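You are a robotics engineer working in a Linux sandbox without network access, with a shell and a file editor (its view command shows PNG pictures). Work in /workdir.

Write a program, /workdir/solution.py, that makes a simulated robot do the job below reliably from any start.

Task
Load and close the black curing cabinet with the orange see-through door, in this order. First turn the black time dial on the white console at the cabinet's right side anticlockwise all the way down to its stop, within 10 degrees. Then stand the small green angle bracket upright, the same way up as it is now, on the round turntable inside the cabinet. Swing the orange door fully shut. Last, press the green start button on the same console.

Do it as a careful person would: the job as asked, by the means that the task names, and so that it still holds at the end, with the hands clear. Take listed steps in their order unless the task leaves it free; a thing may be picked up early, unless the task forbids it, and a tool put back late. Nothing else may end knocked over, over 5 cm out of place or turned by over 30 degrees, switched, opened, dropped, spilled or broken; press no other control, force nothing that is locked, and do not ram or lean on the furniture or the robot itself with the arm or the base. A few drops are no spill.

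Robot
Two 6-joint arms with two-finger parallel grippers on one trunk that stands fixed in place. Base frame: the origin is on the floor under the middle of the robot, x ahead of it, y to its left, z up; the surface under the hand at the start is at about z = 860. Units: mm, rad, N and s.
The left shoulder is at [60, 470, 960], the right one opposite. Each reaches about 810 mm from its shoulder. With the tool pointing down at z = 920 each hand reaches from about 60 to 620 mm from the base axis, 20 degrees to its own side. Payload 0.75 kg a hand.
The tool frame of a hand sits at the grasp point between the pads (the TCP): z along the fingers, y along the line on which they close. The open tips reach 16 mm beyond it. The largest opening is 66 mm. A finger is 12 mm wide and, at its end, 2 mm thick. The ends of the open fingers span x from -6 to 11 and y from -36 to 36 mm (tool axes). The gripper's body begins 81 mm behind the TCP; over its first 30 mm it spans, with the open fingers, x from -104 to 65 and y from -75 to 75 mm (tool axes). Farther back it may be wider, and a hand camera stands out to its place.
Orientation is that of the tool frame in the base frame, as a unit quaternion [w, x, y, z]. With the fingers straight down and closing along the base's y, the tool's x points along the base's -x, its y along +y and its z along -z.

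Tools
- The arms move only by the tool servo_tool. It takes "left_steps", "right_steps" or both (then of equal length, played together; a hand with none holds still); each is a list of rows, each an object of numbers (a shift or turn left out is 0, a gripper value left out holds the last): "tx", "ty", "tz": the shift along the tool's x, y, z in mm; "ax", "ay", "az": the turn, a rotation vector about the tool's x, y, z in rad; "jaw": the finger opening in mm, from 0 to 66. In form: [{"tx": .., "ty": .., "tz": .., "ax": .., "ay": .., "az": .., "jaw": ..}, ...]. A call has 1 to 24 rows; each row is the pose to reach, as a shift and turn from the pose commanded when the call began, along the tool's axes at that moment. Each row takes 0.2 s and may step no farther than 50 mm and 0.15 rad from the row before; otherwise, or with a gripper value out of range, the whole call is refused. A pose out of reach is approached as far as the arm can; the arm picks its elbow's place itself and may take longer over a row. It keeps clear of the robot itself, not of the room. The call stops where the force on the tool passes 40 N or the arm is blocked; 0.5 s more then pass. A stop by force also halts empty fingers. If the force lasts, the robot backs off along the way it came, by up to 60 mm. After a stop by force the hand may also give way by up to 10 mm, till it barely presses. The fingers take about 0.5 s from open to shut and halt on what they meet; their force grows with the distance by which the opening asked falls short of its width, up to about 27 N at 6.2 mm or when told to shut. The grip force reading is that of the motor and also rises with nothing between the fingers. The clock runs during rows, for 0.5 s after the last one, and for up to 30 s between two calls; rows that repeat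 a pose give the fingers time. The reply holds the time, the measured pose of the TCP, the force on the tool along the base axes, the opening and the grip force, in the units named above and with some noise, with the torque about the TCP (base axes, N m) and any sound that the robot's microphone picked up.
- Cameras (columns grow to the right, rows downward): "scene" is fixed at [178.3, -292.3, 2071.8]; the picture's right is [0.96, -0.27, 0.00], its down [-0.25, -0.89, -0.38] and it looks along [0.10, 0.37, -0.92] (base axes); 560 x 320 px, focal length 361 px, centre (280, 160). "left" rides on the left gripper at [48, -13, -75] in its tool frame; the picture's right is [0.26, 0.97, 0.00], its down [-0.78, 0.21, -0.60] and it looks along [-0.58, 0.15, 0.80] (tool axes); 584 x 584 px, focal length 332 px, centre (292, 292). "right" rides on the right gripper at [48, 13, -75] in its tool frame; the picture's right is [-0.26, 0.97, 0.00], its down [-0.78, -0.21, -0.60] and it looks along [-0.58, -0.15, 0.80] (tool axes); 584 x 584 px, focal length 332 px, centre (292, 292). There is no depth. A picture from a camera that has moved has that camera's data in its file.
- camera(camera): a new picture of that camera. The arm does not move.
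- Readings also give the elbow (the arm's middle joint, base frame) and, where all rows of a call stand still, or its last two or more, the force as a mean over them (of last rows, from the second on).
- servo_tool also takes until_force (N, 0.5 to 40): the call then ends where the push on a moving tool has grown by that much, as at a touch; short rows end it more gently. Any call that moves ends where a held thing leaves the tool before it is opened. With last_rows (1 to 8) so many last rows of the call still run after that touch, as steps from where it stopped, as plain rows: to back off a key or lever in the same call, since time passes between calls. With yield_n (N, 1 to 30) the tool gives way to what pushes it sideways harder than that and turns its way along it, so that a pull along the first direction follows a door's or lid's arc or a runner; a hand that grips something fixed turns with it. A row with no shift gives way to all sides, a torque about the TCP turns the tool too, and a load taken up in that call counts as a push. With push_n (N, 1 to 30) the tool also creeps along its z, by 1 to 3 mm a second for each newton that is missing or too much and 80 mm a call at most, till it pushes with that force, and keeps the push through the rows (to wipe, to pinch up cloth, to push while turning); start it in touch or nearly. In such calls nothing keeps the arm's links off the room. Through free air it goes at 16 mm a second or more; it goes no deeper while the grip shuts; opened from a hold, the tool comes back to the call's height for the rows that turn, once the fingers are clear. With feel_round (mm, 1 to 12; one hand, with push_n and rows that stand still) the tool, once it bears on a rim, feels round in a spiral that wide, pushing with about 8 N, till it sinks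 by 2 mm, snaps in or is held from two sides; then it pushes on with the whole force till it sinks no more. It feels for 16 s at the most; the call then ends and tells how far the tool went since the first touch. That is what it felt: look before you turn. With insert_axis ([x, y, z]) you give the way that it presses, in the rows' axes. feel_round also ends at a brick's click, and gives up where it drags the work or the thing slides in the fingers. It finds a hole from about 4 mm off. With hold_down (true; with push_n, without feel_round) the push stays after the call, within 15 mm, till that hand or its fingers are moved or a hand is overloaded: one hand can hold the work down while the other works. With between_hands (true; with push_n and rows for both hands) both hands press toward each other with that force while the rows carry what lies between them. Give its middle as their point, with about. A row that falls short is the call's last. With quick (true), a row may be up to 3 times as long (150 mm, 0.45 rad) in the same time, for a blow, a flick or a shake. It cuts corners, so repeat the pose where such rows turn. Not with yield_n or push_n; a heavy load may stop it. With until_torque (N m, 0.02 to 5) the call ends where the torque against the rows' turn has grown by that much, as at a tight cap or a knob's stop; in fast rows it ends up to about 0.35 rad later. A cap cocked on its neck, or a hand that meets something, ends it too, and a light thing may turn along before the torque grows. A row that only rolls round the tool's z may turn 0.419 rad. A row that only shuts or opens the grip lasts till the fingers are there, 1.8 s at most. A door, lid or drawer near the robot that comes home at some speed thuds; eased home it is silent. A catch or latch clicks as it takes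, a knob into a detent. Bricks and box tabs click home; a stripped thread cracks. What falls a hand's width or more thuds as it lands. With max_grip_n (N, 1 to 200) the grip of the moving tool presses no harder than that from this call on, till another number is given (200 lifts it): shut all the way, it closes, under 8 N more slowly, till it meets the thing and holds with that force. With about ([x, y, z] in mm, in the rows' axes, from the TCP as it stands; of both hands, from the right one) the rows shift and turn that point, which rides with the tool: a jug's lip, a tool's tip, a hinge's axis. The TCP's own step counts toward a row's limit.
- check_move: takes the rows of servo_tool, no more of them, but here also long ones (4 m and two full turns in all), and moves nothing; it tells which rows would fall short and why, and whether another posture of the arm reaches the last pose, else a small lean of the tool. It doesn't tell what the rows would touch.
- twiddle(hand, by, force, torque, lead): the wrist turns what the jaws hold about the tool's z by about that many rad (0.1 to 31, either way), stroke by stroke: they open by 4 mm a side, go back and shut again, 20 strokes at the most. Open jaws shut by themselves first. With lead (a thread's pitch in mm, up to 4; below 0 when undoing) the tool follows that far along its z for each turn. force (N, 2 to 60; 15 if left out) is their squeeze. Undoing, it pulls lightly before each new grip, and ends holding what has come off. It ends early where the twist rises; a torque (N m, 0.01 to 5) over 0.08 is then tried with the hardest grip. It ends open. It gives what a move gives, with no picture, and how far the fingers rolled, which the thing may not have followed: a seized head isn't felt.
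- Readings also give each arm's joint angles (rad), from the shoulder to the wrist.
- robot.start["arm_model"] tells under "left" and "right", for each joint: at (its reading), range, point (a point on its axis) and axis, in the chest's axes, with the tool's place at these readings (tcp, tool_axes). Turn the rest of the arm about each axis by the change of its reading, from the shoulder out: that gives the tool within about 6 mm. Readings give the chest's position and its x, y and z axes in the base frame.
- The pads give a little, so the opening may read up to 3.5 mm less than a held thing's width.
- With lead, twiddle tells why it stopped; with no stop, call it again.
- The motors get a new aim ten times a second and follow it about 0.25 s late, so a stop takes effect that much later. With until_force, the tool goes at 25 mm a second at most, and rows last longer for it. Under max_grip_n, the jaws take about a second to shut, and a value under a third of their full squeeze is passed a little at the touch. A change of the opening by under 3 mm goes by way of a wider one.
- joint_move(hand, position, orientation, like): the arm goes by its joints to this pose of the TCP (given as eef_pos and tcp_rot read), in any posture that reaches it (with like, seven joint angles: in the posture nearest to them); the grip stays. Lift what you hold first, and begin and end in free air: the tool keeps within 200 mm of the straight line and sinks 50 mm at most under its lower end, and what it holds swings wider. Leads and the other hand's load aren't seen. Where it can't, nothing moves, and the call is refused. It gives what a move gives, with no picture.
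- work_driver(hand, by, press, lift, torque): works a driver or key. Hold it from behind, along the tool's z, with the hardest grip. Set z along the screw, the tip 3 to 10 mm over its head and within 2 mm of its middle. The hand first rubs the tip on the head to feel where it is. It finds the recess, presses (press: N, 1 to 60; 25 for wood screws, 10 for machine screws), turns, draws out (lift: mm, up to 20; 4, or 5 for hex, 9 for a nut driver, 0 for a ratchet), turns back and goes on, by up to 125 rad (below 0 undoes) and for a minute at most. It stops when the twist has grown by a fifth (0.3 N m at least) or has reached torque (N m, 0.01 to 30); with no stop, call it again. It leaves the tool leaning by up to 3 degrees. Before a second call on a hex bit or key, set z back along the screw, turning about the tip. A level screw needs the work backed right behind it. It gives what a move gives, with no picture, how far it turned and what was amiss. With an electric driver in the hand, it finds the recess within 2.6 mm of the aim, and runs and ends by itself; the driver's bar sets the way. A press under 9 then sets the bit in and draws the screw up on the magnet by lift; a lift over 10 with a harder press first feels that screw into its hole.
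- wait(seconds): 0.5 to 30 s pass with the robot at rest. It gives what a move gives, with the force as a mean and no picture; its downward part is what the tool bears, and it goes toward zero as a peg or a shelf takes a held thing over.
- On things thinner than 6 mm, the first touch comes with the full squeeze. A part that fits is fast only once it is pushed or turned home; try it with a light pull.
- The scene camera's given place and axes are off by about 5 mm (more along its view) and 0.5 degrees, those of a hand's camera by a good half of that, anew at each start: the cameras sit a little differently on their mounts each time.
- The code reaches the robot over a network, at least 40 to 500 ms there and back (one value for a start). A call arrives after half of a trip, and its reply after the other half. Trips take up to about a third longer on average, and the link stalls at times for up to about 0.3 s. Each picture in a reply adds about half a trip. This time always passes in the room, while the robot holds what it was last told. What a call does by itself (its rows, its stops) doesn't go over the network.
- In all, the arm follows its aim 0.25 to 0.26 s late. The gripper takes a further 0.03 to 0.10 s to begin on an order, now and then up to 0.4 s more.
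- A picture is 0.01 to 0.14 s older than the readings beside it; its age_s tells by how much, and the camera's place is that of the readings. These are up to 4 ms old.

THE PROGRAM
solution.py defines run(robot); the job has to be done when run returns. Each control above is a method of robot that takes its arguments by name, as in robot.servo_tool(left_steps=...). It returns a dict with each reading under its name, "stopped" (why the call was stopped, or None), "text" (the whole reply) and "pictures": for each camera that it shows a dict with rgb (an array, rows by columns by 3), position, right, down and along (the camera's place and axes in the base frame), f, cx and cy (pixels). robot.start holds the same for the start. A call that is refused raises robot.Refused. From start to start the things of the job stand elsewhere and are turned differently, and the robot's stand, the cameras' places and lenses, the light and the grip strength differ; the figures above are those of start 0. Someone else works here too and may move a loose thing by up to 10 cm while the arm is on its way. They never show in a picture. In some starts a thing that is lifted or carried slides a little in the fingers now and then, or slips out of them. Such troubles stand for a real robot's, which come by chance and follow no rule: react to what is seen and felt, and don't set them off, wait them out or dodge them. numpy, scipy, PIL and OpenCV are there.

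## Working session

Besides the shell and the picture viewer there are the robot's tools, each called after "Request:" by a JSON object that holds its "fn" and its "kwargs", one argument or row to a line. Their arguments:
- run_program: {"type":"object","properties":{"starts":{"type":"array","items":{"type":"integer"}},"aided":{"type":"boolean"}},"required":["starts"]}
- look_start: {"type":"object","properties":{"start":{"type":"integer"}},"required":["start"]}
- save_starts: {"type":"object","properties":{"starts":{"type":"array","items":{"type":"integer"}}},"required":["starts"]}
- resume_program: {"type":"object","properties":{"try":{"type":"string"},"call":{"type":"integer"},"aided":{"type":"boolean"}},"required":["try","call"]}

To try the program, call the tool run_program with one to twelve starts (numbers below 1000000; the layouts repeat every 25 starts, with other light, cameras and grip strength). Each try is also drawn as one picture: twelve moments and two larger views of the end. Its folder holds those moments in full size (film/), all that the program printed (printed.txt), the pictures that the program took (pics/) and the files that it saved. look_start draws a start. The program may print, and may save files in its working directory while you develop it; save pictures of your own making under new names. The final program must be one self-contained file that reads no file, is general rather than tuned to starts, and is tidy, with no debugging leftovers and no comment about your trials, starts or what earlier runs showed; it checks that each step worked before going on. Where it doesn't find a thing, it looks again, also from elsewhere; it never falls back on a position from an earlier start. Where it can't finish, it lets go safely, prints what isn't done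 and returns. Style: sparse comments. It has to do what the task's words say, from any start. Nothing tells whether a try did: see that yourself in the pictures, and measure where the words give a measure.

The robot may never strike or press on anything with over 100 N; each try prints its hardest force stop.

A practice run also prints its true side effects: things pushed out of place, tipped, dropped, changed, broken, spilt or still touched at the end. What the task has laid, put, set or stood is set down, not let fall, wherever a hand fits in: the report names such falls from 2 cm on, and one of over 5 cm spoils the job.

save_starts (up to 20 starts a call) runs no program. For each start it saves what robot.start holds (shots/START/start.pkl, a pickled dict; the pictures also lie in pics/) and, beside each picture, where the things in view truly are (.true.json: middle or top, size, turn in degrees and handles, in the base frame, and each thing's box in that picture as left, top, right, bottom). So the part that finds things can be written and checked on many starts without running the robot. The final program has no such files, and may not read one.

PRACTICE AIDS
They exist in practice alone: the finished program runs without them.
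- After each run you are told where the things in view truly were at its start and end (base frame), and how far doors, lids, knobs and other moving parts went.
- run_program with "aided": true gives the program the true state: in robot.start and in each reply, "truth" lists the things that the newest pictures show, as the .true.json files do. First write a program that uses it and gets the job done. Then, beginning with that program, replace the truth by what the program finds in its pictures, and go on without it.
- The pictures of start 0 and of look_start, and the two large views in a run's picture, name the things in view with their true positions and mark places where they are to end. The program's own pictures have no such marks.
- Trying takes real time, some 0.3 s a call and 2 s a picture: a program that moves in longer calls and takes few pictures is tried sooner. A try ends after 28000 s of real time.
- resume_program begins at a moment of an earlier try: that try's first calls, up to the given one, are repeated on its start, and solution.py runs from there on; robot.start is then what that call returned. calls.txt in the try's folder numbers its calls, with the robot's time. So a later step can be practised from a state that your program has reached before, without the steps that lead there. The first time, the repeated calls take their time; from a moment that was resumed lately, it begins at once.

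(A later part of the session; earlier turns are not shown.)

```bash
cd /workdir; cat src/c_arm.py; cat src/d_cell.py
```

```text
LEAN = np.arctan2(60, 300)
UPPER_ARM, FOREARM, HAND = np.hypot(60, 300), 300.0, 199.8
LIMITS = np.array([(-2.9, 2.9), (-1.7, 1.17), (0.52, 2.7), (-2.95, 2.95), (0.22, 2.17), (-2.95, 2.95)])
HOME = np.array([0, -0.5, 1.5, 0, 2.0, 0])
OPEN = 66.0
PAD = shift(3.5, 0, 6)
FINGERTIP = shift(4.4, 0, 12.4)
TIP_RADIUS = 3.0

# How far friction leaves a joint from its aim when it last moved forward and when it last moved back.
LAG = np.array([(-5, 2, -7, -4, -6, -9), (5, 33, 17, 11, 9, 7)]) / 1000
DEAD_BAND = np.array([1.2, 1.2, 1.5, 4, 3, 6]) / 1000
JOINT_SPREAD = np.array([1.3, 1.0, 1.2, 2.5, 2.0, 2.2]) * DEG
SIGHTING_NOISE = np.diag(np.square([0.25 * DEG] * 3 + [0.8] * 3))

# Spheres (x, y, z, radius) that fill a finger from its tip back, and the rest of the hand.
FINGER_BALLS = np.array([(4.4, 0, 11, 4.5), (3, 2, 0, 8), (2, 5, -15, 12), (0, 11, -35, 17), (0, 15, -58, 21)])
HAND_BALLS = np.array([(0, y, -94, 19) for y in (-58, -30, 30, 58)]
                      + [(-82, 0, -106, 27), (-45, 0, -115, 22), (52, 13, -85, 17), (52, -13, -85, 17),
                         (0, 0, -115, 33), (0, 0, -160, 33), (0, 0, -HAND, 35)])


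def links(joints):
    """The poses of upper arm, forearm and tool, from the shoulder."""
    q = np.moveaxis(joints, -1, 0)
    upper = spin(Z, q[0]) @ spin(Y, q[1] + LEAN)
    fore = upper @ shift(0, 0, UPPER_ARM) @ spin(Y, q[2] - LEAN)
    wrist = spin(Z, q[3]) @ spin(Y, q[4]) @ spin(Z, q[5])
    return upper, fore, fore @ shift(0, 0, FOREARM) @ wrist @ shift(0, 0, HAND)


def joints_for(tool):
    wrist = apply(tool, (0, 0, -HAND))
    span = norm(wrist, axis=-1)
    swing, rise = np.arctan2(wrist[..., Y], wrist[..., X]), np.arccos(wrist[..., Z] / span)
    at_shoulder, at_wrist = (np.arccos(np.clip((near ** 2 + span ** 2 - far ** 2) / (2 * near * span), -1, 1))
                             for near, far in ((UPPER_ARM, FOREARM), (FOREARM, UPPER_ARM)))
    rest = spin(Y, -rise - at_wrist) @ spin(Z, -swing) @ tool
    return np.stack([swing, rise - at_shoulder - LEAN, at_shoulder + at_wrist + LEAN,
                     np.arctan2(rest[..., 1, 2], rest[..., 0, 2]), np.arccos(np.clip(rest[..., 2, 2], -1, 1)),
                     np.arctan2(rest[..., 2, 1], -rest[..., 2, 0])], -1)


def sweep(first, last):
    return np.linspace(first, last, int(np.abs(last - first).max() / 0.04) + 2)


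def strides(path, speed, turn):
    """The number of rows that each step of a joint path takes."""
    steps = inv(links(path[:-1])[2]) @ links(path[1:])[2]
    return np.max([norm(steps[:, :3, 3], axis=1) / speed, norm(turn_of(steps), axis=1) / turn,
                   np.abs(np.diff(path, axis=0)).max(1) / 0.16], axis=0)


def paced(path, speed):
    run = np.r_[0, np.cumsum(strides(path, speed, min(speed / 150, 0.11)) + 1e-6)]
    stops = np.linspace(0, run[-1], int(run[-1]) + 2)
    return np.stack([np.interp(stops, run, column) for column in path.T], -1)


class Arm:
    """One arm; its joints are the readings plus the offsets learnt on the console."""

    def __init__(self, robot, side):
        self.robot, self.side = robot, side
        self.signs = np.array([-1, 1, 1, -1, 1, -1]) if side == "left" else np.ones(6)
        self.shoulder = shift(60, 470 if side == "left" else -470, 960)
        self.origin = shift(0, 0, -BENCH_HEIGHT) @ self.shoulder
        self.offsets = np.zeros(6)
        self.sightings = []
        self.calibrated = False
        self.lag = LAG.copy()
        self.jaw = OPEN
        self.held = None
        self.aim = None
        self.read(robot.start)
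        turn = Rotation.from_quat(np.roll(robot.start[side + "_tcp_rot"], -1)).as_rotvec()
        tool = pose_of(turn, robot.start[side + "_eef_pos"])
        self.stated_mount = inv(tool) @ camera_pose(robot.start["pictures"][side])
        self.mount, self.mount_share = self.stated_mount, 0.5

    def read(self, reply):
        self.reply = reply
        self.readings = np.delete(reply[self.side + "_joint angles"], 2) * self.signs
        self.width = reply[self.side + "_grip_width"]

    @property
    def joints(self):
        return self.readings + self.offsets

    @property
    def doubt(self):
        return 0 if self.calibrated else 15

    @property
    def tool(self):
        return self.tool_at(self.joints)

    def tool_at(self, joints):
        return self.origin @ links(joints)[2]

    def solve(self, poses):
        return joints_for(inv(self.origin) @ poses)

    def bearing(self, place):
        return np.arctan2(place[..., Y] - self.origin[Y, 3], place[..., X] - self.origin[X, 3])

    def slack(self, joints):
        """How far joints are from their limits, counting 0.01 rad as a millimetre."""
        readings = joints - self.offsets
        return 100 * np.minimum(readings - LIMITS[:, 0], LIMITS[:, 1] - readings).min(-1)

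    def balls(self, joints, jaw, skip=0):
        """Centres and radii of spheres that fill the arm, leaving out so many from each fingertip."""
        upper, fore, tool = (self.origin @ pose for pose in links(joints))
        fingers = [(FINGER_BALLS[skip:] + (0, jaw / 2, 0, 0)) * (1, side, 1, 1) for side in (1, -1)]
        hand = np.vstack(fingers + [HAND_BALLS])
        along = np.outer(np.arange(0, 300, 45), (0, 0, 1))
        centres = np.concatenate([apply(tool, hand[:, :3]), apply(fore, along), apply(upper, along[4:])], -2)
        return centres, np.r_[hand[:, 3], [35] * 7, [38] * 3]

    def clearance(self, joints, blocks, jaw=OPEN, skip=0):
        centres, radii = self.balls(joints, jaw, skip)
        return (distance(centres, blocks) - radii).min(-1) - 3

    def blocks(self):
        upper, fore, tool = (self.origin @ pose for pose in links(self.joints))
        return [block((-50, -50, -100), (50, 50, UPPER_ARM + 40), upper),
                block((-45, -45, -40), (45, 45, FOREARM + 40), fore),
                block((-110, -78, -HAND), (70, 78, 16), tool)]

    def resync(self):
        """Makes the commanded pose known again, without moving the arm."""
        self.aim = self.readings - self.lag.mean(0) / 2
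        pose = self.shoulder @ links(self.aim)[2]
        turn = np.roll(Rotation.from_matrix(pose[:3, :3]).as_quat(), 1)
        try:
            self.read(self.robot.joint_move(hand=self.side, position=pose[:3, 3].tolist(), orientation=turn.tolist(),
                                            like=np.insert(self.aim * self.signs, 2, 0).tolist()))
        except self.robot.Refused:
            self.aim = self.readings

    def send(self, rows, **guard):
        self.read(self.robot.servo_tool(**{self.side + "_steps": rows}, **guard))
        if self.reply["stopped"]:
            self.aim = None
            raise Trouble(f"the {self.side} arm stopped: {self.reply['stopped']}")

    def play(self, aims, **guard):
        aims = np.vstack([np.linspace(first, last, int(count) + 2)[1:] for first, last, count in
                          zip(aims, aims[1:], strides(aims, 46, 0.14))])
        for part in np.array_split(aims, -(-len(aims) // 24)):
            steps = inv(links(self.aim)[2]) @ links(part)[2]
            self.send([dict(zip(("tx", "ty", "tz", "ax", "ay", "az"), row), jaw=self.jaw)
                       for row in np.c_[steps[:, :3, 3], turn_of(steps)].tolist()], **guard)
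            self.aim = part[-1]

    def follow(self, path, speed=28, touching=False, **guard):
        """Runs along a joint path, leading each joint by what friction holds it back."""
        if self.aim is None:
            self.resync()
        path = path + np.outer(np.linspace(1, 0, len(path)), self.joints - path[0])
        path = paced(path, speed) - self.offsets
        loads = np.ones(path.shape)
        loads[:, 1] = norm(apply(links(path)[2], (0, 0, -110))[:, :2], axis=1) / 360 + 0.01
        aims, reached, way = [self.aim], path[0], np.zeros(6)
        for point, load in zip(path[1:], loads[1:]):
            moving = np.abs(point - reached) > DEAD_BAND
            way = np.where(moving, np.sign(point - reached), way)
            reached = np.where(moving, point, reached)
            aims.append(np.where(moving, point - np.where(way > 0, *self.lag) * load, aims[-1]))
        self.play(np.array(aims), **guard)
        if not touching:
            seen = np.clip((self.readings - self.aim) / loads[-1], LAG - 0.012, LAG + 0.012)
            self.lag += np.array([way > 0, way < 0]) * 0.6 * (seen - self.lag)

    def settle(self, pose):
        for _ in range(3):
            error = difference(pose, self.tool)
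            if norm(error[3:]) < 2 and norm(error[:3]) < 1.5 * DEG:
                return
            self.follow(sweep(self.joints, self.solve(pose)), speed=10)

    def slide(self, pose, speed=12, touching=False, **guard):
        path = self.solve(between(self.tool, pose))
        if self.slack(path).min() < -12 or np.abs(np.diff(path, axis=0)).max() > 1:
            raise Trouble(f"the {self.side} arm cannot reach there")
        self.follow(path, speed, touching, **guard)

    def grip(self, jaw):
        self.jaw = float(jaw)
        self.send([{"jaw": self.jaw}])

    def view(self, picture=None):
        picture = picture or self.robot.camera(camera=self.side)["pictures"][self.side]
        self.readings = joints_for(inv(self.shoulder) @ camera_pose(picture) @ inv(self.stated_mount))
        view = View(picture, None)
        if self.width > OPEN - 1.5 and self.mount_share < 0.95:
            mount, share = view.fit_mount(self.stated_mount, OPEN)
            if share > self.mount_share:
                self.mount, self.mount_share = mount, share
        view.pose = self.tool @ self.mount
        view.hide_fingers(self.mount, self.width)
        return view

    def learn(self, view):
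        """Refits the arm's place and offsets if a view shows the console, and corrects that view's pose."""
        fit = view.fit_console()
        if fit is None:
            return False
        view.pose = PANEL @ fit[0]
        self.sightings.append((self.readings, fit[0], inv(np.linalg.cholesky(fit[1] + SIGHTING_NOISE))))
        spread = np.r_[300, 300, 4, 0.6 * DEG, JOINT_SPREAD]
        guess = shift(*self.origin[:2, 3], self.shoulder[Z, 3] - BENCH_HEIGHT)

        def unpack(values):
            values = values * spread
            return guess @ shift(*values[:3]) @ spin(Z, values[3]), values[4:]

        def misses(values):
            origin, offsets = unpack(values)
            rows = [weight @ difference(inv(PANEL) @ origin @ links(readings + offsets)[2] @ self.mount, eye)
                    for readings, eye, weight in self.sightings]
            return np.concatenate(rows + [values])

        self.origin, self.offsets = unpack(least_squares(misses, np.zeros(len(spread)), max_nfev=15).x)
        return True


CONSOLE = apply(PANEL, (0, 35, 0))
CLUTTER = block((-900, -1500, -200), (900, 1500, 35))
GAZE = np.array([0, -0.34, 0.94])
AMPLE = 20.0


class Cell:
    """What is known of the room, and the ways to move and look about in it."""

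    def __init__(self, robot):
        self.robot = robot
        self.arms = [Arm(robot, "right"), Arm(robot, "left")]
        self.cabinet = shift(0, 0, BENCH_HEIGHT)
        self.unexplored = True
        self.door = None
        self.brackets = {}

    def put_cabinet(self, pose):
        self.cabinet = pose
        for arm in self.arms:
            if not arm.sightings:
                arm.origin = inv(pose) @ arm.shoulder

    def by_nearness(self, place):
        return sorted(self.arms, key=lambda arm: norm(arm.origin[:3, 3] - place) - 300 * arm.calibrated)

    def obstacles(self, arm, but=()):
        """All that an arm has to keep off, apart from the level surfaces."""
        blocks = [block((-75, -75, -100), (75, 75, 30), arm.origin)]
        if self.unexplored:
            return blocks + [block((200, -1500, 0), (900, 1500, 260), inv(self.cabinet) @ shift(0, 0, BENCH_HEIGHT))]
        blocks += FURNITURE + (CONTROLS if "controls" not in but else [])
        if "door" not in but:
            for angle in np.arange(0, 106, 15) * DEG if self.door is None else [self.door]:
                blocks += door_blocks(angle)
        return blocks + [bracket_block(pose) for colour, pose in self.brackets.items() if colour not in but]

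    def room(self, arm, joints, jaw=OPEN, but=()):
        """The margin in mm that joint positions leave to the obstacles and to the joints' limits."""
        return np.min([arm.slack(joints), arm.clearance(joints, self.obstacles(arm, but), jaw),
                       arm.clearance(joints, SUPPORTS, jaw, skip=4) + 6], axis=0)

    def path_room(self, arm, path, jaw=OPEN, but=()):
        if arm.slack(path).min() < 0 or np.abs(np.diff(path, axis=0)).max() > 0.7:
            return -np.inf
        return self.room(arm, path, jaw, but).min()

    def ways_out(self, arm, joints, blocks):
        """Straight retreats from a pose that get no closer to anything."""
        tool, ways = arm.tool_at(joints), [joints[None]]
        least = min(arm.clearance(joints, blocks, arm.jaw), AMPLE)
        back = -tool[:3, 2] * (1, 1, 0)
        for away, up in product((0, 90, 190, 300), (15, 70, 160, 280)):
            path = arm.solve(between(tool, shift(*away * back + (0, 0, up)) @ tool))
            if (arm.slack(path).min() > min(arm.slack(joints), 0) - 4 and np.abs(np.diff(path, axis=0)).max() < 0.7
                    and arm.clearance(path, blocks, arm.jaw).min() > least - max(least / 2, 1)):
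                ways.append(path)
        return ways

    def route(self, arm, goal):
        """A free joint path to a goal: straight retreats at both ends, joined in free air."""
        other, = (each for each in self.arms if each is not arm)
        blocks = self.obstacles(arm) + other.blocks() + SUPPORTS
        options = []
        for out, back in product(self.ways_out(arm, arm.joints, blocks), self.ways_out(arm, goal, blocks)):
            for stops in ((out[-1], back[-1]), (out[-1], HOME, back[-1])):
                middle = np.vstack([sweep(*pair) for pair in zip(stops, stops[1:])])
                options.append((len(out) + len(back) + len(middle), middle, np.vstack([out, middle, back[::-1]])))
        best = (0, None)
        for _, middle, path in sorted(options, key=lambda option: option[0]):
            margin = arm.clearance(middle, blocks + [CLUTTER], arm.jaw).min()
            if margin > AMPLE + arm.doubt:
                return path
            if margin > best[0]:
                best = (margin, path)
        if best[1] is None:
            raise Trouble(f"the {arm.side} arm has no free way")
        return best[1]

    def park(self, arm):
        if np.abs(arm.joints - HOME).max() > 0.12:
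            arm.follow(self.route(arm, HOME))

    def go(self, arm, goal):
        for other in self.arms:
            if other is not arm:
                self.park(other)
        arm.follow(self.route(arm, goal))

    def viewpoints(self, arm, place, ranges, rolls=(0,)):
        """Joint positions in free air from which the hand's camera sees a place beyond its fingers."""
        turn, pitch, roll, far = np.array(list(product(range(-90, 91, 15), range(45, 106, 15), rolls, ranges))).T
        tools = pointing(arm.bearing(place) + turn * DEG, pitch * DEG, roll * DEG)
        tools[:, :3, 3] = place - (tools[:, :3, :3] @ apply(arm.mount, np.outer(far, GAZE))[..., None])[..., 0]
        joints = arm.solve(tools)
        good = (arm.slack(joints) > 8) & (abs(joints[:, 3]) < 1.7)
        if not self.unexplored:
            rays = place + ((tools @ arm.mount)[:, None, :3, 3] - place) * np.linspace(0.25, 1, 16)[:, None]
            leaf = [] if self.door is None else door_blocks(self.door)[:1]
            good &= distance(rays, FURNITURE + leaf).min(1) > 12
        joints = joints[good]
        return joints[arm.clearance(joints, self.obstacles(arm) + SUPPORTS + [CLUTTER]) > AMPLE + 5 + arm.doubt]

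    def look(self, place, ranges=(220, 280, 350, 430), arms=None, side=(0, 0, 1)):
        """A close view of a place, from about the given side, and the arm that took it; or None twice."""
        place = np.asarray(place, float)
        for arm in arms or self.by_nearness(place):
            options = self.viewpoints(arm, place, ranges)
            if len(options):
                rays = (arm.tool_at(options) @ arm.mount)[:, :3, 3] - place
                far = norm(rays, axis=1)
                cost = far / 150 - 2.5 * rays @ side / far + np.abs(options - arm.joints).max(1) / 2
                arm.jaw = OPEN
                self.go(arm, options[cost.argmin()])
                return arm.view(), arm
        return None, None

    def scene_view(self, picture=None):
        picture = picture or self.robot.camera(camera="scene")["pictures"]["scene"]
        return View(picture, inv(self.cabinet) @ camera_pose(picture))

    def display_hints(self):
        """Places in the base frame that may hold the console: where a display glows, then all along the bench."""
        start = self.robot.start["pictures"]
        for picture in start.values():
            view = self.scene_view(picture)
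            yield from apply(self.cabinet, np.reshape(view.display_places(), (-1, 3)))
        yield from apply(self.cabinet, np.reshape(self.scene_view().display_places(), (-1, 3)))
        for x, y in product((560, 420, 700), (-280, 60, -600, 400, 700)):
            yield np.array([x, y, BENCH_HEIGHT + 100])

    def find_console(self):
        for arm in self.arms:
            arm.slide(shift(0, 0, max(335 - arm.tool[Z, 3], 5)) @ arm.tool, speed=25)
        middle = apply(PANEL, (np.mean(DISPLAY[:2]), np.mean(DISPLAY[2:]), 0))
        for hint in self.display_hints():
            view, arm = self.look(apply(inv(self.cabinet), hint), ranges=(340, 400, 470, 550))
            for place in apply(self.cabinet, np.reshape(view.display_places() if view else [], (-1, 3))):
                self.put_cabinet(shift(*(place - middle)[:2], BENCH_HEIGHT))
                view.pose = arm.tool @ arm.mount
                if arm.learn(view):
                    self.put_cabinet(arm.shoulder @ inv(arm.origin))
                    self.unexplored = False
                    return
        raise Trouble("the console was not found")

    def calibrate(self, arm):
        """Views the console from postures as unlike each other as possible."""
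        if arm.calibrated:
            return
        options = self.viewpoints(arm, CONSOLE, (210, 270, 340), rolls=(-35, 0, 35))
        rays = apply(inv(PANEL), (arm.tool_at(options) @ arm.mount)[:, :3, 3]) - (0, 35, 0)
        options = options[rays[:, Z] > 0.72 * norm(rays, axis=1)]
        seen, tried = 0, [sighting[0] for sighting in arm.sightings] or [arm.joints]
        while seen < 4:
            if len(tried) > 9 or not len(options):
                raise Trouble(f"the {arm.side} hand gets no good view of the console")
            novelty = norm((options[:, None] - tried) * (3, 2, 2, 1, 1.5, 1), axis=2).min(1)
            tried.append(options[(novelty - 0.3 * norm(options - arm.joints, axis=1)).argmax()])
            arm.jaw = OPEN
            self.go(arm, tried[-1])
            seen += arm.learn(arm.view())
        arm.calibrated = True
        self.put_cabinet(arm.shoulder @ inv(arm.origin))

    def measure_door(self):
        """Finds the door's angle in a view of its face."""
        expected = self.door
        for guess in ([] if expected is None else [expected]) + [70 * DEG, 10 * DEG, 100 * DEG]:
            place, normal = apply(door_pose(guess), (0, -130, 120)), door_pose(guess)[:3, 0]
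            arm = self.by_nearness(place)[0]
            side = normal * np.sign(normal @ (arm.origin[:3, 3] - place)) * 0.7 + (0, 0, 0.7)
            view, _ = self.look(place, (350, 410, 470), side=side)
            angle = view and view.door_angle()
            if angle is not None:
                self.door = max(angle, 0.0)
                return view
        raise Trouble("the door was not found")
```

```bash
cd /workdir; cat src/e_job.py
```

```text
Grasp = namedtuple("Grasp", "pose jaw width cost")
Plan = namedtuple("Plan", "worth room arm grasp goal path")

# A bracket is taken across its length or, where there is no room for that, by its upright leg.
GRASPS = [Grasp(shift(6, 0, 16.5) @ pointing(yaw * DEG, pitch * DEG) @ inv(PAD), OPEN, 50.0, 0)
          for yaw in (0, 180) for pitch in (43, 50, 65, 88)]
GRASPS += [Grasp(shift(15.4, side * along, 28) @ pointing(side * 90 * DEG, pitch * DEG) @ inv(PAD), 24.0, 4.4, 8)
           for side in (1, -1) for pitch, along in ((51, 6), (65, 4), (90, 0), (120, -6))]
STAND_OFFS = (75, 40)
ON_TURNTABLE = np.array([shift(*PLATE + (x, y, 0)) @ spin(Z, heading * DEG) for heading in range(0, 360, 10)
                         for x, y in ((0, 0), (-12, 0), (-24, 0), (-18, -12), (-18, 12), (-30, 14), (-30, -14))])
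ON_BENCH = np.array([shift(-140, y, 0) @ spin(Z, heading * DEG)
                     for y in (200, 130, 65, 10, -60) for heading in range(0, 360, 30)])
SWEEP_RADIUS = DOOR_WIDTH + 40


def into_panel(place, roll=0.0, lean=0.0):
    """A tool that points into the console's face, rolled clockwise and leaning about its own y."""
    return PANEL @ shift(*place) @ spin(Z, -roll - 90 * DEG) @ spin(X, np.pi) @ spin(Y, lean)


def floor_under(place):
    if norm(place[:2] - PLATE[:2]) < 88:
        return PLATE[Z]
    return 12.0 if in_cabinet(place) and place[X] > -27 else 0.0


def on_turntable(pose):
    return norm(pose[:2, 3] - PLATE[:2]) < 45


def carry_ways(start, goal):
    """Chains of bracket poses that lead low over the surfaces from one place to another."""
    def at(pose, x, y, z):
        return shift(x, y, z) @ spin(Z, heading_of(pose))

    def doorways(pose):
        if not in_cabinet(pose[:3, 3]):
            return [[]]
        return [[at(pose, -85, pose[Y, 3] + aside, PLATE[Z] + 14)] for aside in (0, -50, 40)]

    for lift in (20, 52):
        first, last = (at(pose, *pose[:2, 3], max(floor_under(pose[:3, 3]) + 14, lift)) for pose in (start, goal))
        detour = nudge(first, difference(last, first) / 2)
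        detour[X, 3] = -170
        ways = [[]] if in_cabinet(start[:3, 3]) and in_cabinet(goal[:3, 3]) else [
            out + middle + back for out, middle, back in product(doorways(start), ([], [detour]), doorways(goal))]
        for way in ways:
            stops = [start, first, *way, last, goal]
            yield np.vstack([between(*pair) for pair in zip(stops, stops[1:])]), (lift - 20) / 5


class Job(Cell):
    def __init__(self, robot):
        super().__init__(robot)
        self.borrowed = None
        self.display = None

    def read_console(self, arm):
        """The dial's angle and the display."""
        for ranges in ((215, 260), (260, 310), (320, 380, 450)):
            view, _ = self.look(CONSOLE, ranges, [arm], side=PANEL[:3, 2])
            if view and arm.learn(view):
                angle, display = view.dial_angle(), view.display()
                if angle is not None and np.isnan(display).mean() < 0.3:
                    return angle, display
        raise Trouble("the console could not be read")

    def plan_twist(self, arm, angle):
        """The best margin and the tool's poses for taking the dial from an angle to just past its stop."""
        options = []
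        for lean in np.arange(-24, 25, 6) * DEG:
            turn = into_panel((0, 0, RIB_TOP - 2.5), np.linspace(angle, DIAL_STOP - 4 * DEG, 30), lean) @ inv(PAD)
            away = shift(*PANEL[:3, 2] * 35)
            poses = np.vstack([between(away @ turn[0], turn[0]), turn, between(turn[-1], away @ turn[-1])])
            room = self.path_room(arm, arm.solve(poses), 34, but=["controls"])
            options.append((min(room, 8) - 12 * abs(lean), room, turn))
        return max(options, key=lambda option: option[0])[1:]

    def turn_dial(self):
        arm = max(self.by_nearness(CONSOLE), key=lambda each: min(self.plan_twist(each, -DIAL_STOP)[0], -15))
        self.calibrate(arm)
        out = PANEL[:3, 2]
        for _ in range(5):
            angle, _ = self.read_console(arm)
            if angle < DIAL_STOP + 5 * DEG:
                return
            room, turn = self.plan_twist(arm, angle)
            if room < -5:
                raise Trouble("the dial is out of reach")
            with self.recovering(arm):
                arm.jaw = 34.0
                self.go(arm, arm.solve(shift(*out * 35) @ turn[0]))
                arm.slide(shift(*out * 18) @ turn[0])
                arm.settle(shift(*out * 18) @ turn[0])
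                arm.slide(turn[0], speed=8)
                arm.settle(turn[0])
                arm.grip(0)
                if 3 < arm.width < 13:
                    arm.follow(arm.solve(turn), speed=12, touching=True)
                arm.grip(34)
                arm.slide(shift(*out * 35) @ arm.tool)
        raise Trouble("the dial did not stay at its stop")

    def spot_bracket(self, view, colour, near, within):
        """Notes and gives the pose of an upright bracket in a view, or None."""
        fit = view.find_bracket(colour, np.r_[near[:2], floor_under(near) + 16], within)
        if fit is None or fit[1] > 1.6:
            return None
        self.brackets[colour] = shift(*fit[0][:2, 3], floor_under(fit[0][:3, 3])) @ spin(Z, heading_of(fit[0]))
        return self.brackets[colour]

    def bracket_hints(self, colour):
        if colour in self.brackets:
            yield self.brackets[colour][:3, 3] + (0, 0, 16)
        yield from self.scene_view().bracket_places(colour)
        yield from np.array([(-130, 0, 16), (-130, 200, 16), PLATE + (0, 0, 16), (-130, -230, 16), (-130, -450, 16),
                             (-130, 470, 16)])

    def locate(self, colour):
        for hint in self.bracket_hints(colour):
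            view, _ = self.look(hint)
            for place in view.bracket_places(colour) if view else []:
                for ranges in (None, (220, 280, 350), (300, 400)):
                    if ranges:
                        view, _ = self.look(place, ranges)
                    if view and (ranges or norm(place - hint) < 60):
                        pose = self.spot_bracket(view, colour, place, 50)
                        if pose is not None:
                            return pose
        raise Trouble(f"the {colour} bracket was not found standing upright")

    def plan_move(self, colour, start, goals, costs, choices=None, approach=True):
        """The best way to take a bracket to one of the goals with one of the arms and grasps, or None."""
        options = []
        for arm, grasp in choices or product(self.arms, GRASPS):
            tool, bound = start @ grasp.pose, AMPLE
            if approach:
                way_in = arm.solve(between(tool @ shift(0, 0, -STAND_OFFS[0]), tool))
                bound = min(bound, self.path_room(arm, way_in, grasp.jaw, [colour]))
            if bound > 0:
                rooms = np.minimum(self.room(arm, arm.solve(goals @ grasp.pose), grasp.jaw, [colour]), bound)
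                cost = costs + grasp.cost + 2 * np.abs(wrap(heading_of(goals) - heading_of(start)))
                options += [(rooms[i] - cost[i], cost[i], arm, grasp, goals[i]) for i in np.flatnonzero(rooms > 0)]
        best = None
        for bound, cost, arm, grasp, goal in sorted(options, key=lambda option: -option[0])[:80]:
            if best and best.worth > bound - 2:
                break
            for poses, extra in carry_ways(start, goal):
                path = arm.solve(poses @ grasp.pose)
                room = min(self.path_room(arm, path, grasp.width, [colour]), bound + cost)
                if room > 0:
                    load = apply(poses[6:-6], [(0, 10, 18), (0, -10, 18)])
                    room = min(room, distance(load, self.obstacles(arm, [colour])).min(initial=99) - 18)
                if room > 0 and (best is None or room - cost - extra > best.worth):
                    best = Plan(room - cost - extra, room, arm, grasp, goal, path)
                if best and best.worth > bound - 2:
                    break
        return best

    def plan_delivery(self, colour, start, goals, costs):
        """Plans the move to a goal or, failing a good one, to a spot on the bench from which there is one."""
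        best = self.plan_move(colour, start, goals, costs)
        if best and best.room > 7:
            return best
        legs = filter(None, (self.plan_move(colour, start, spot[None], np.zeros(1)) for spot in ON_BENCH))
        for leg in sorted(legs, key=lambda leg: -leg.worth):
            to_beat = best.room + 3 if best else 0
            onward = to_beat < min(leg.room, 15) and self.plan_move(colour, leg.goal, goals, costs)
            if onward and onward.room > to_beat:
                best = leg._replace(room=min(leg.room, onward.room))
        if best is None:
            raise Trouble(f"no way was found to move the {colour} bracket")
        return best

    def pick(self, colour, plan):
        arm, grasp, pose = plan.arm, plan.grasp, self.brackets[colour]
        arm.jaw = OPEN
        for far in STAND_OFFS:
            target = pose @ grasp.pose @ shift(0, 0, -far)
            if far == STAND_OFFS[0]:
                self.go(arm, arm.solve(target))
            else:
                arm.slide(target)
                arm.settle(target)
            expected, pose = pose, self.spot_bracket(arm.view(), colour, pose[:3, 3], 60)
            if pose is None or norm(difference(pose, expected) / ([0.3] * 3 + [25] * 3)) > 1:
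                raise Trouble("the bracket is not where it was")
        target = pose @ grasp.pose
        arm.jaw = grasp.jaw
        arm.slide(target @ shift(0, 0, -26))
        arm.settle(target @ shift(0, 0, -26))
        arm.slide(target, speed=8)
        arm.settle(target)
        arm.grip(0)
        if not -4.2 < arm.width - grasp.width < 3:
            raise Trouble("the grasp missed")
        arm.held = inv(pose) @ arm.tool
        return pose

    def check_hold(self, arm, colour):
        """Updates how the bracket sits in the fingers."""
        view, expected = arm.view(), arm.tool @ inv(arm.held)
        points = view.bracket_outline(colour, apply(expected, (0, 0, 16)), 45)
        if points is None or arm.width < 1:
            raise Trouble("the bracket is not in the hand")
        pose, miss = view.fit_bracket(points, expected, np.array([0.03, 0.1, 0.03, 4, 1.5, 4]))
        arm.held = inv(pose) @ arm.tool
        return miss

    def deliver(self, colour, plan):
        arm = plan.arm
        start = self.pick(colour, plan)
        grasp = plan.grasp._replace(pose=arm.held)
        carry = self.plan_move(colour, start, plan.goal[None], np.zeros(1), [(arm, grasp)], approach=False)
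        path = (carry or plan).path
        self.brackets[colour] = plan.goal
        heights = (arm.tool_at(path) @ inv(arm.held))[:, Z, 3] - plan.goal[Z, 3]
        arm.follow(path[:np.flatnonzero(heights > 11)[-1] + 1], speed=20)
        self.check_hold(arm, colour)
        self.set_down(arm, plan.goal, plan.grasp.jaw)
        return self.spot_bracket(arm.view(), colour, plan.goal[:3, 3], 50)

    def set_down(self, arm, goal, jaw):
        for height in (6, 1.5, 1, 0):
            if (arm.tool @ inv(arm.held))[Z, 3] - goal[Z, 3] > min(height + 2, 4) or height == 6:
                arm.slide(shift(0, 0, height) @ goal @ arm.held, speed=4)
        arm.held = None
        arm.grip(jaw)
        self.back_off(arm, 70)

    def back_off(self, arm, far):
        """Draws the hand back along its fingers, more level inside the cabinet."""
        back = -arm.tool[:3, 2] * (1, 1, 0.35 if arm.tool[X, 3] > 0 and in_cabinet(arm.tool[:3, 3]) else 1)
        arm.slide(shift(*back * far / norm(back)) @ arm.tool)
        arm.grip(OPEN)

    def let_go(self, arm):
        if arm.held is not None and arm.width > 1:
            pose = arm.tool @ inv(arm.held)
            arm.slide(shift(0, 0, floor_under(pose[:3, 3]) - pose[Z, 3]) @ arm.tool, speed=8, touching=True)
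        arm.held = None
        arm.grip(OPEN if arm.width > 25 else 24)
        self.back_off(arm, 45)

    @contextmanager
    def recovering(self, arm):
        try:
            yield
        except (Trouble, self.robot.Refused) as trouble:
            print(f"Trying again: {trouble}.")
            self.let_go(arm)

    def move_bracket(self, colour, goals, costs, arrived):
        pose = None
        for _ in range(9):
            pose = self.locate(colour) if pose is None else pose
            if arrived(pose):
                return
            plan, pose = self.plan_delivery(colour, pose, goals, costs), None
            if not plan.arm.calibrated:
                self.calibrate(plan.arm)
                continue
            with self.recovering(plan.arm):
                pose = self.deliver(colour, plan)
        raise Trouble(f"the {colour} bracket did not get to its place")

    def in_sweep(self, place):
        x, y, _ = apply(inv(door_pose(self.door)), place)
        return np.hypot(x, y) < SWEEP_RADIUS and x > 0 and not in_cabinet(place) and place[X] < HINGE[X]

    def survey(self):
        """Finds the door and a spare bracket that stands in its way."""
        view = self.measure_door()
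        for place in view.bracket_places("yellow"):
            if self.in_sweep(place):
                close, _ = self.look(place)
                if self.spot_bracket(close or view, "yellow", place, 50) is not None:
                    return

    def load_bracket(self):
        self.survey()
        self.move_bracket("green", ON_TURNTABLE, norm(ON_TURNTABLE[:, :3, 3] - PLATE, axis=1) / 8, on_turntable)

    def clear_sweep(self):
        if "yellow" in self.brackets and self.in_sweep(self.brackets["yellow"][:3, 3]):
            self.borrowed = self.brackets["yellow"]
            spots = ON_BENCH[[not self.in_sweep(spot[:3, 3]) for spot in ON_BENCH]]
            self.move_bracket("yellow", spots, norm(spots[:, :3, 3] - self.borrowed[:3, 3], axis=1) / 30,
                              lambda pose: not self.in_sweep(pose[:3, 3]))

    def put_back(self):
        if self.borrowed is not None:
            self.move_bracket("yellow", self.borrowed[None], np.zeros(1),
                              lambda pose: norm(difference(pose, self.borrowed) / ([15 * DEG] * 3 + [20] * 3)) < 1)

    def door_pushes(self, arm, overrun):
        """Ways to push the door with shut fingertips: the angle reached, the margin and the joint path."""
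        for (radius, height), pitch, square in product(((175, 220), (125, 205), (80, 205)), (20, 40, 60),
                                                       (0.25, 0.6, 1)):
            lead = 30 if arm.calibrated else 50
            angles = np.linspace(self.door + lead / radius, -overrun / radius if arm.calibrated else 20 * DEG, 50)
            tips = apply(door_pose(angles), (-TIP_RADIUS, -radius, height))
            bearing = arm.bearing(tips)
            tools = pointing(bearing + square * wrap(-angles - bearing), pitch * DEG)
            tools[:, :3, 3] = tips
            path = arm.solve(tools @ inv(FINGERTIP))
            doors = inv(door_pose(np.minimum(angles, self.door)))
            centres, radii = arm.balls(path, 0, skip=3)
            room = np.min([arm.slack(path), arm.clearance(path, self.obstacles(arm, ["door"]) + SUPPORTS, 0, skip=3) - arm.doubt,
                           (distance(apply(doors, centres), DOOR) - radii).min(1) - 2 - 0.7 * arm.doubt], 0)
            good = (room > 2) & ((doors @ tools)[:, X, 2] > 0.42) & (np.abs(np.gradient(path, axis=0)).max(1) < 0.3)
            count = np.argmin(np.r_[good, False])
            if count and angles[count - 1] < max(self.door - 12 * DEG, 0):
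                yield angles[count - 1], min(room[:count].min(), AMPLE) + radius / 15, path[:count]

    def shut_door(self):
        self.clear_sweep()
        reader = self.by_nearness(CONSOLE)[0]
        _, while_open = self.read_console(reader)
        overrun = 2
        for _ in range(7):
            pushes = [(arm, *push) for arm in self.arms for push in self.door_pushes(arm, overrun)]
            if not pushes:
                waiting = [arm for arm in self.arms if not arm.calibrated]
                if not waiting:
                    raise Trouble("the door is out of reach")
                self.calibrate(waiting[0])
                continue
            arm, end, _, path = max(pushes, key=lambda push: push[2] + (100 if push[1] < 0 else -push[1] / DEG))
            with self.recovering(arm):
                arm.jaw = 0.0
                self.go(arm, path[0])
                arm.follow(path, speed=11, touching=True)
                self.door = max(end, 0)
                outward = -door_pose(self.door)[:3, 0] - arm.tool[:3, 2]
                arm.slide(shift(*outward * 25) @ arm.tool)
            self.measure_door()
            if end < 0 and self.door < 3 * DEG:
                self.door = 0.0
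                _, self.display = self.read_console(reader)
                if not same_text(self.display, while_open):
                    return
            overrun += 3 * (end < 0)
        raise Trouble("the door did not stay shut")

    def press_start(self):
        arm = self.by_nearness(CONSOLE)[0]
        self.calibrate(arm)
        options = []
        for roll, lean in product(np.arange(-90, 91, 45) * DEG, np.arange(-20, 21, 10) * DEG):
            tool = into_panel(BUTTON + (0, 0, TIP_RADIUS), roll, lean) @ inv(FINGERTIP)
            path = arm.solve(between(shift(*PANEL[:3, 2] * 35) @ tool, tool))
            room = min(arm.slack(path).min(), arm.clearance(path, self.obstacles(arm) + SUPPORTS, 0, skip=2).min())
            options.append((min(room, 8) - 10 * abs(lean) - abs(roll), tool))
        tool, out = max(options, key=lambda option: option[0])[1], PANEL[:3, 2]
        for force in (10, 16, 24):
            with self.recovering(arm):
                arm.jaw = 0.0
                self.go(arm, arm.solve(shift(*out * 35) @ tool))
                arm.slide(shift(*out * 16) @ tool)
                arm.settle(shift(*out * 16) @ tool)
                arm.slide(shift(*out * 5) @ tool, speed=5)
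                with suppress(Trouble):
                    arm.slide(shift(*out * -force * 0.55) @ tool, speed=1, touching=True, until_force=force)
                arm.slide(shift(*out * 35) @ tool)
            if not same_text(self.read_console(arm)[1], self.display):
                return
        raise Trouble("the cabinet did not start")


def run(robot):
    job = Job(robot)
    steps = [("find the console", job.find_console), ("turn the dial down", job.turn_dial),
             ("stand the green bracket on the turntable", job.load_bracket), ("shut the door", job.shut_door),
             ("put back what stood in the door's way", job.put_back), ("press start", job.press_start)]
    while steps:
        try:
            steps[0][1]()
        except (Trouble, robot.Refused) as trouble:
            print(f"Giving up: {trouble}. Not done: {'; '.join(name for name, _ in steps)}.")
            break
        steps.pop(0)
    for arm in job.arms:
        with suppress(Trouble, robot.Refused):
            job.park(arm)
```

```bash
cd /workdir; cat dev/harness.py; cat dev/build.sh; cat dev/sum.py; cat dev/rv.py; cat dev/t_plan.py; cat dev/ed.py; ls runs dev
```

```text
# ---- development logging ----
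import time, pickle, traceback
np.set_printoptions(suppress=True, linewidth=200, precision=1)
_LOG = open("log.txt", "w"); _VIEWS = []; _J = []; _MOV = []; _N = [0]
def log(*a):
    print(*a, file=_LOG, flush=True)
def _p(pose):
    return f"{pose[:3,3].round(1)} h{heading_of(pose)/DEG:.1f} tilt{np.arccos(np.clip(pose[2,2],-1,1))/DEG:.1f}"
def _wrap(cls, name, show):
    f = getattr(cls, name)
    def g(self, *a, **k):
        t = time.process_time()
        try:
            r = f(self, *a, **k)
        except Exception as e:
            log(f"  !{name}: {type(e).__name__} {e}"); raise
        try:
            m = show(self, r, *a, **k)
            if m is not None: log(f"{name} [{time.process_time()-t:.1f}s] {m}")
        except Exception:
            log(traceback.format_exc())
        return r
    setattr(cls, name, g)
def _fol(s, r, path, speed=28, touching=False, **k):
    _MOV.append((s.side, s.readings.copy(), s.aim.copy(), paced(path, speed)[-3:] , touching, speed, s.held is not None))
    e = difference(s.tool, s.tool_at(path[-1])); t = s.reply["text"]
    snd = [l for l in t.split("\n") if ":" not in l or l.split(":")[0] in ("sound", "heard", "microphone")]
    return f"#{_N[0]} {s.side[0]} t{s.reply['clock']} tcp{s.tool[:3,3].round(0)} e{e[3:]} {norm(e[:3])/DEG:.1f}d F{np.round(s.reply[s.side+'_ft_force']).astype(int)} w{s.width} q{(s.joints*100).round().astype(int)} {'T' if touching else ''} {snd or ''}"
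def _view(s, r, picture=None):
    _VIEWS.append((_N[0], s.side, r.pose.copy(), s.mount.copy(), s.width, s.tool, None if s.held is None else s.held.copy()))
    return f"#{_N[0]} {s.side} share{s.mount_share:.2f} dm{(s.mount-s.stated_mount)[:3,3]}"
_wrap(Arm, "follow", _fol)
_wrap(Arm, "view", _view)
_wrap(Arm, "resync", lambda s, r: s.side)
_wrap(Arm, "grip", lambda s, r, j: f"#{_N[0]} {s.side[0]} {j} -> {s.width} F{s.reply[s.side+'_gripper_force']}")
_wrap(Arm, "learn", lambda s, r, v: f"{r} cab{_p(s.shoulder@inv(s.origin))} off{s.offsets/DEG} res{difference(s.tool@s.mount, v.pose)[3:]}")
_wrap(Cell, "measure_door", lambda s, r: f"{s.door/DEG:.1f}")
_wrap(Job, "read_console", lambda s, r, arm: f"{r[0]/DEG:.1f} hidden{np.isnan(r[1]).mean():.2f}")
def same_text(a, b, f=same_text):
    m = ~np.isnan(a + b); log("corr", round(np.corrcoef(a[m], b[m])[0, 1], 2)); return f(a, b)
_wrap(View, "find_bracket", lambda s, r, *a: r and f"{a[0]} {_p(r[0])} miss{r[1]:.2f}" or "none")
_wrap(Job, "check_hold", lambda s, r, arm, c: f"{r} {_p(arm.tool@inv(arm.held))}")
_wrap(Job, "plan_delivery", lambda s, r, *a: f"{r.arm.side} room{r.room:.1f} grasp{[i for i,g in enumerate(GRASPS) if g is r.grasp]} goal{_p(r.goal)}")
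for _n in ("find_console", "turn_dial", "load_bracket", "shut_door", "put_back", "press_start"):
    _wrap(Job, _n, lambda s, r: f"DONE #{_N[0]}")
_wrap(Job, "__init__", lambda s, r, robot: _J.append(s))
class _Robot:
    def __init__(s, r): s.r = r; s.start = r.start; s.Refused = r.Refused
    def __getattr__(s, n):
        f = getattr(s.r, n)
        def g(**k):
            _N[0] += 1; return f(**k)
        return g
_run = run
def run(robot):
    try:
        _run(_Robot(robot))
    finally:
        pickle.dump(_VIEWS, open("views.pkl", "wb")); pickle.dump(_MOV, open("mov.pkl", "wb"))
#!/bin/bash
cd /workdir
cat src/a_geometry.py src/b_vision.py src/c_arm.py src/d_cell.py src/e_job.py > /tmp/sol.py
cp /tmp/sol.py solution.py
if [ "$1" != "final" ]; then cat dev/harness.py >> solution.py; fi
import sys,glob,re
for d in sorted(glob.glob(f'/workdir/runs/{sys.argv[1]}_*')):
    L=open(d+'/log.txt').read().split('\n'); out=[]; cab={}; side=None; emax=0; fmax=0
    for l in L:
        if l.startswith('view'): side=l.split()[3][0]; share=l.split()[4][5:]
        if l.startswith('follow'):
            F=[float(x) for x in re.search(r'F\[(.*?)\]',l).group(1).split()]; fmax=max(fmax,sum(f*f for f in F)**.5)
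        if l.startswith('learn'):
            if 'False' in l: out.append('L-')
            else: cab[side]=re.search(r'cab\[(.*?)\] h(\S+)',l).group(1).split()+[share]
        elif l.startswith('read_console'): out.append('dial'+l.split()[2])
        elif l.startswith('corr'): out.append('c'+l.split()[1])
        elif l.startswith('measure_door'): out.append('door'+l.split()[2])
        elif l.startswith('plan_delivery'): out.append('\n   P'+l.split()[2][0]+re.sub(r'\s+',' ',l[l.index('room')+4:l.index(' tilt')]))
        elif l.startswith('find_bracket'):
            m=re.search(r'\[([^\]]*)\] h(\S+) .* miss(\S+)',l[20:]); out.append('(%s h%.0f m%s)'%(','.join('%.0f'%float(x) for x in m.group(1).split()[:2]),float(m.group(2)),m.group(3)) if m else '(none)')
        elif l.startswith('check_hold'): out.append('H%.2f/%s'%(float(l.split()[2]),l.split('tilt')[1]))
        elif l.startswith('grip') and l.split()[4]=='0': out.append('w'+l.split()[6])
        elif l.startswith('  !') : out.append('\n   '+l.strip()[:130])
        elif 'DONE' in l: out.append('|')
    print(d.split('/')[-1],cab,'Fmax%.0f'%fmax,'\n  ',' '.join(out))
import sys,glob,pickle,json,os; sys.path.insert(0,'/tmp')
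from sol import *
np.set_printoptions(suppress=True,linewidth=200,precision=1)
def views(run):
    run=glob.glob(f'/workdir/runs/{run}*')[0]
    V=pickle.load(open(run+'/views.pkl','rb')); fs=[f for f in sorted(glob.glob(run+'/pics/*.png')) if 'scene' not in f and not os.path.basename(f).startswith('000')]
    out={}
    for (n,side,pose,mount,width,tool,held),f in zip(V,fs):
        pic=dict(rgb=cv2.imread(f)[...,::-1],f=json.load(open(f[:-4]+'.json'))['f'],cx=292,cy=292)
        v=View(pic,pose); v.hide_fingers(mount,width); v.tool,v.held,v.mount,v.width,v.file=tool,held,mount,width,f; out[n]=v
    return out
def line(im,v,a,b,c,k=1):
    P=np.linspace(a,b,40); P=P[apply(inv(v.pose),P)[:,2]>30]
    if len(P)>1: cv2.polylines(im,[np.round(np.clip((v.project(P)+.5)*k-.5,-5e3,5e3)).astype(np.int32)],False,c,1,cv2.LINE_AA)
def boxes(im,v,bl,c=(0,255,255)):
    for into,half in bl:
        C=np.array(list(product((-1,1),repeat=3)))
        for i,j in product(range(8),repeat=2):
            if i<j and (C[i]!=C[j]).sum()==1: line(im,v,apply(inv(into),C[i]*half),apply(inv(into),C[j]*half),c)
def brk(im,v,pose,c,k=1):
    P=apply(pose,BRACKET)
    for i in range(5):
        for a,b in ((i,(i+1)%5),(5+i,5+(i+1)%5),(i,i+5)): line(im,v,P[a],P[b],c,k)
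def bgr(v,gamma=1): return np.ascontiguousarray((255*(v.rgb[...,::-1]/255.)**gamma).astype(np.uint8))
def save(ims,out='/tmp/a.png',nc=3):
    ims=[i[::-1,::-1] for i in ims]
    while len(ims)%nc: ims.append(ims[0]*0)
    cv2.imwrite(out,np.vstack([np.hstack(ims[i:i+nc]) for i in range(0,len(ims),nc)]))
import sys,pickle,json,time; sys.path.insert(0,'/tmp'); sys.path.insert(0,'dev')
from sol import *
np.set_printoptions(suppress=True,linewidth=200,precision=1)
def truth(s):
    T={}
    for c in ['scene','left','right']:
        for t in json.load(open(f'shots/{s}/pics/000_{c}.true.json'))['things']: T[(t['name'],tuple(t.get('centre',t.get('top'))))]=t
    return list(T.values())
class R:
    class Refused(Exception): pass
def make(s):
    r=R(); r.start=pickle.load(open(f'shots/{s}/start.pkl','rb')); th=truth(s)
    D=np.array([t for t in th if t['name']=='curing cabinet time dial'][0]['pivot'])-[0,0,58]
    j=Job(r); j.put_cabinet(shift(*D)); j.unexplored=False; j.door=100*DEG
    for t in th:
        if t['name']=='resin bracket' and t['yaw']!=-88:
            P=shift(*(np.array(t['centre'])-D-[0,0,18]))@spin(Z,(t['yaw']+90)*DEG)
            if t['yaw']!=-95: j.brackets['green']=P
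            elif j.in_sweep(P[:3,3]): j.brackets['yellow']=P
    for a in j.arms: a.readings=HOME.copy()
    return j,D
def d(p): return f"{p.arm.side[0]} w{p.room:.0f} g{[i for i,g in enumerate(GRASPS) if g is p.grasp][0]} ({p.goal[0,3]:.0f},{p.goal[1,3]:.0f},{heading_of(p.goal)/DEG:.0f})"
if __name__=='__main__':
  for s in map(int,sys.argv[1:] or range(25)):
    j,D=make(s); t=time.time()
    arm = max(j.by_nearness(CONSOLE), key=lambda each: min(j.plan_twist(each, -DIAL_STOP)[0], -15)); arm.calibrated=True
    line=f'{s} {D[:2]} dial {arm.side[0]} {j.plan_twist(arm,50*DEG)[0]:.0f} |'
    try:
        for k in range(3):
            p=j.plan_delivery('green',j.brackets['green'],ON_TURNTABLE, norm(ON_TURNTABLE[:, :3, 3] - PLATE, axis=1) / 8); line+=' '+d(p); j.brackets['green']=p.goal; p.arm.calibrated=True
            if on_turntable(p.goal): break
        if 'yellow' in j.brackets:
            home=j.brackets['yellow']; spots = ON_BENCH[[not j.in_sweep(spot[:3, 3]) for spot in ON_BENCH]]
            p=j.plan_delivery('yellow',home,spots,norm(spots[:, :3, 3] - home[:3, 3], axis=1) / 30); line+=' |Y '+d(p); j.brackets['yellow']=p.goal; p.arm.calibrated=True
        line+=' |door'
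        for k in range(4):
            pushes = [(arm, *push) for arm in j.arms for push in j.door_pushes(arm,2)]
            if not pushes: line+=' NONE'; break
            arm, end, w, path = max(pushes, key=lambda push: push[2] + (100 if push[1] < 0 else -push[1] / DEG)); line+=f' {arm.side[0]}{end/DEG:.0f}({w:.0f})'; j.door=max(end,0)
            if end<0: break
        if 'yellow' in j.brackets:
            p=j.plan_delivery('yellow',j.brackets['yellow'],home[None],np.zeros(1)); line+=' |Y '+d(p)
    except Trouble as e: line+=' '+str(e)
    print(line,'%.1fs'%(time.time()-t),flush=True)
def sub(p,pairs):
    p='/workdir/'+p; s=open(p).read()
    for a,b in pairs:
        if isinstance(a,tuple):
            i=s.index(a[0]); j=s.index(a[1],i) if a[1] else len(s); s=s[:i]+b+s[j:]
        else:
            assert a in s,a
            s=s.replace(a,b)
    open(p,'w').write(s)
dev:
an1.py
an2.py
an3.py
an4.py
an5.py
an6.py
an7.py
base0.py
build.sh
ed.py
fit0.py
harness.py
kin.py
layouts.py
m.py
rv.py
sum.py
t_plan.py
t_vis.py
vis0.py

runs:
002_start1
004_start4
005_start11
005_start12
005_start2
005_start21
005_start3
006_start8
007_start8
008_start33
009_start0
009_start21
009_start4
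009_start6
```

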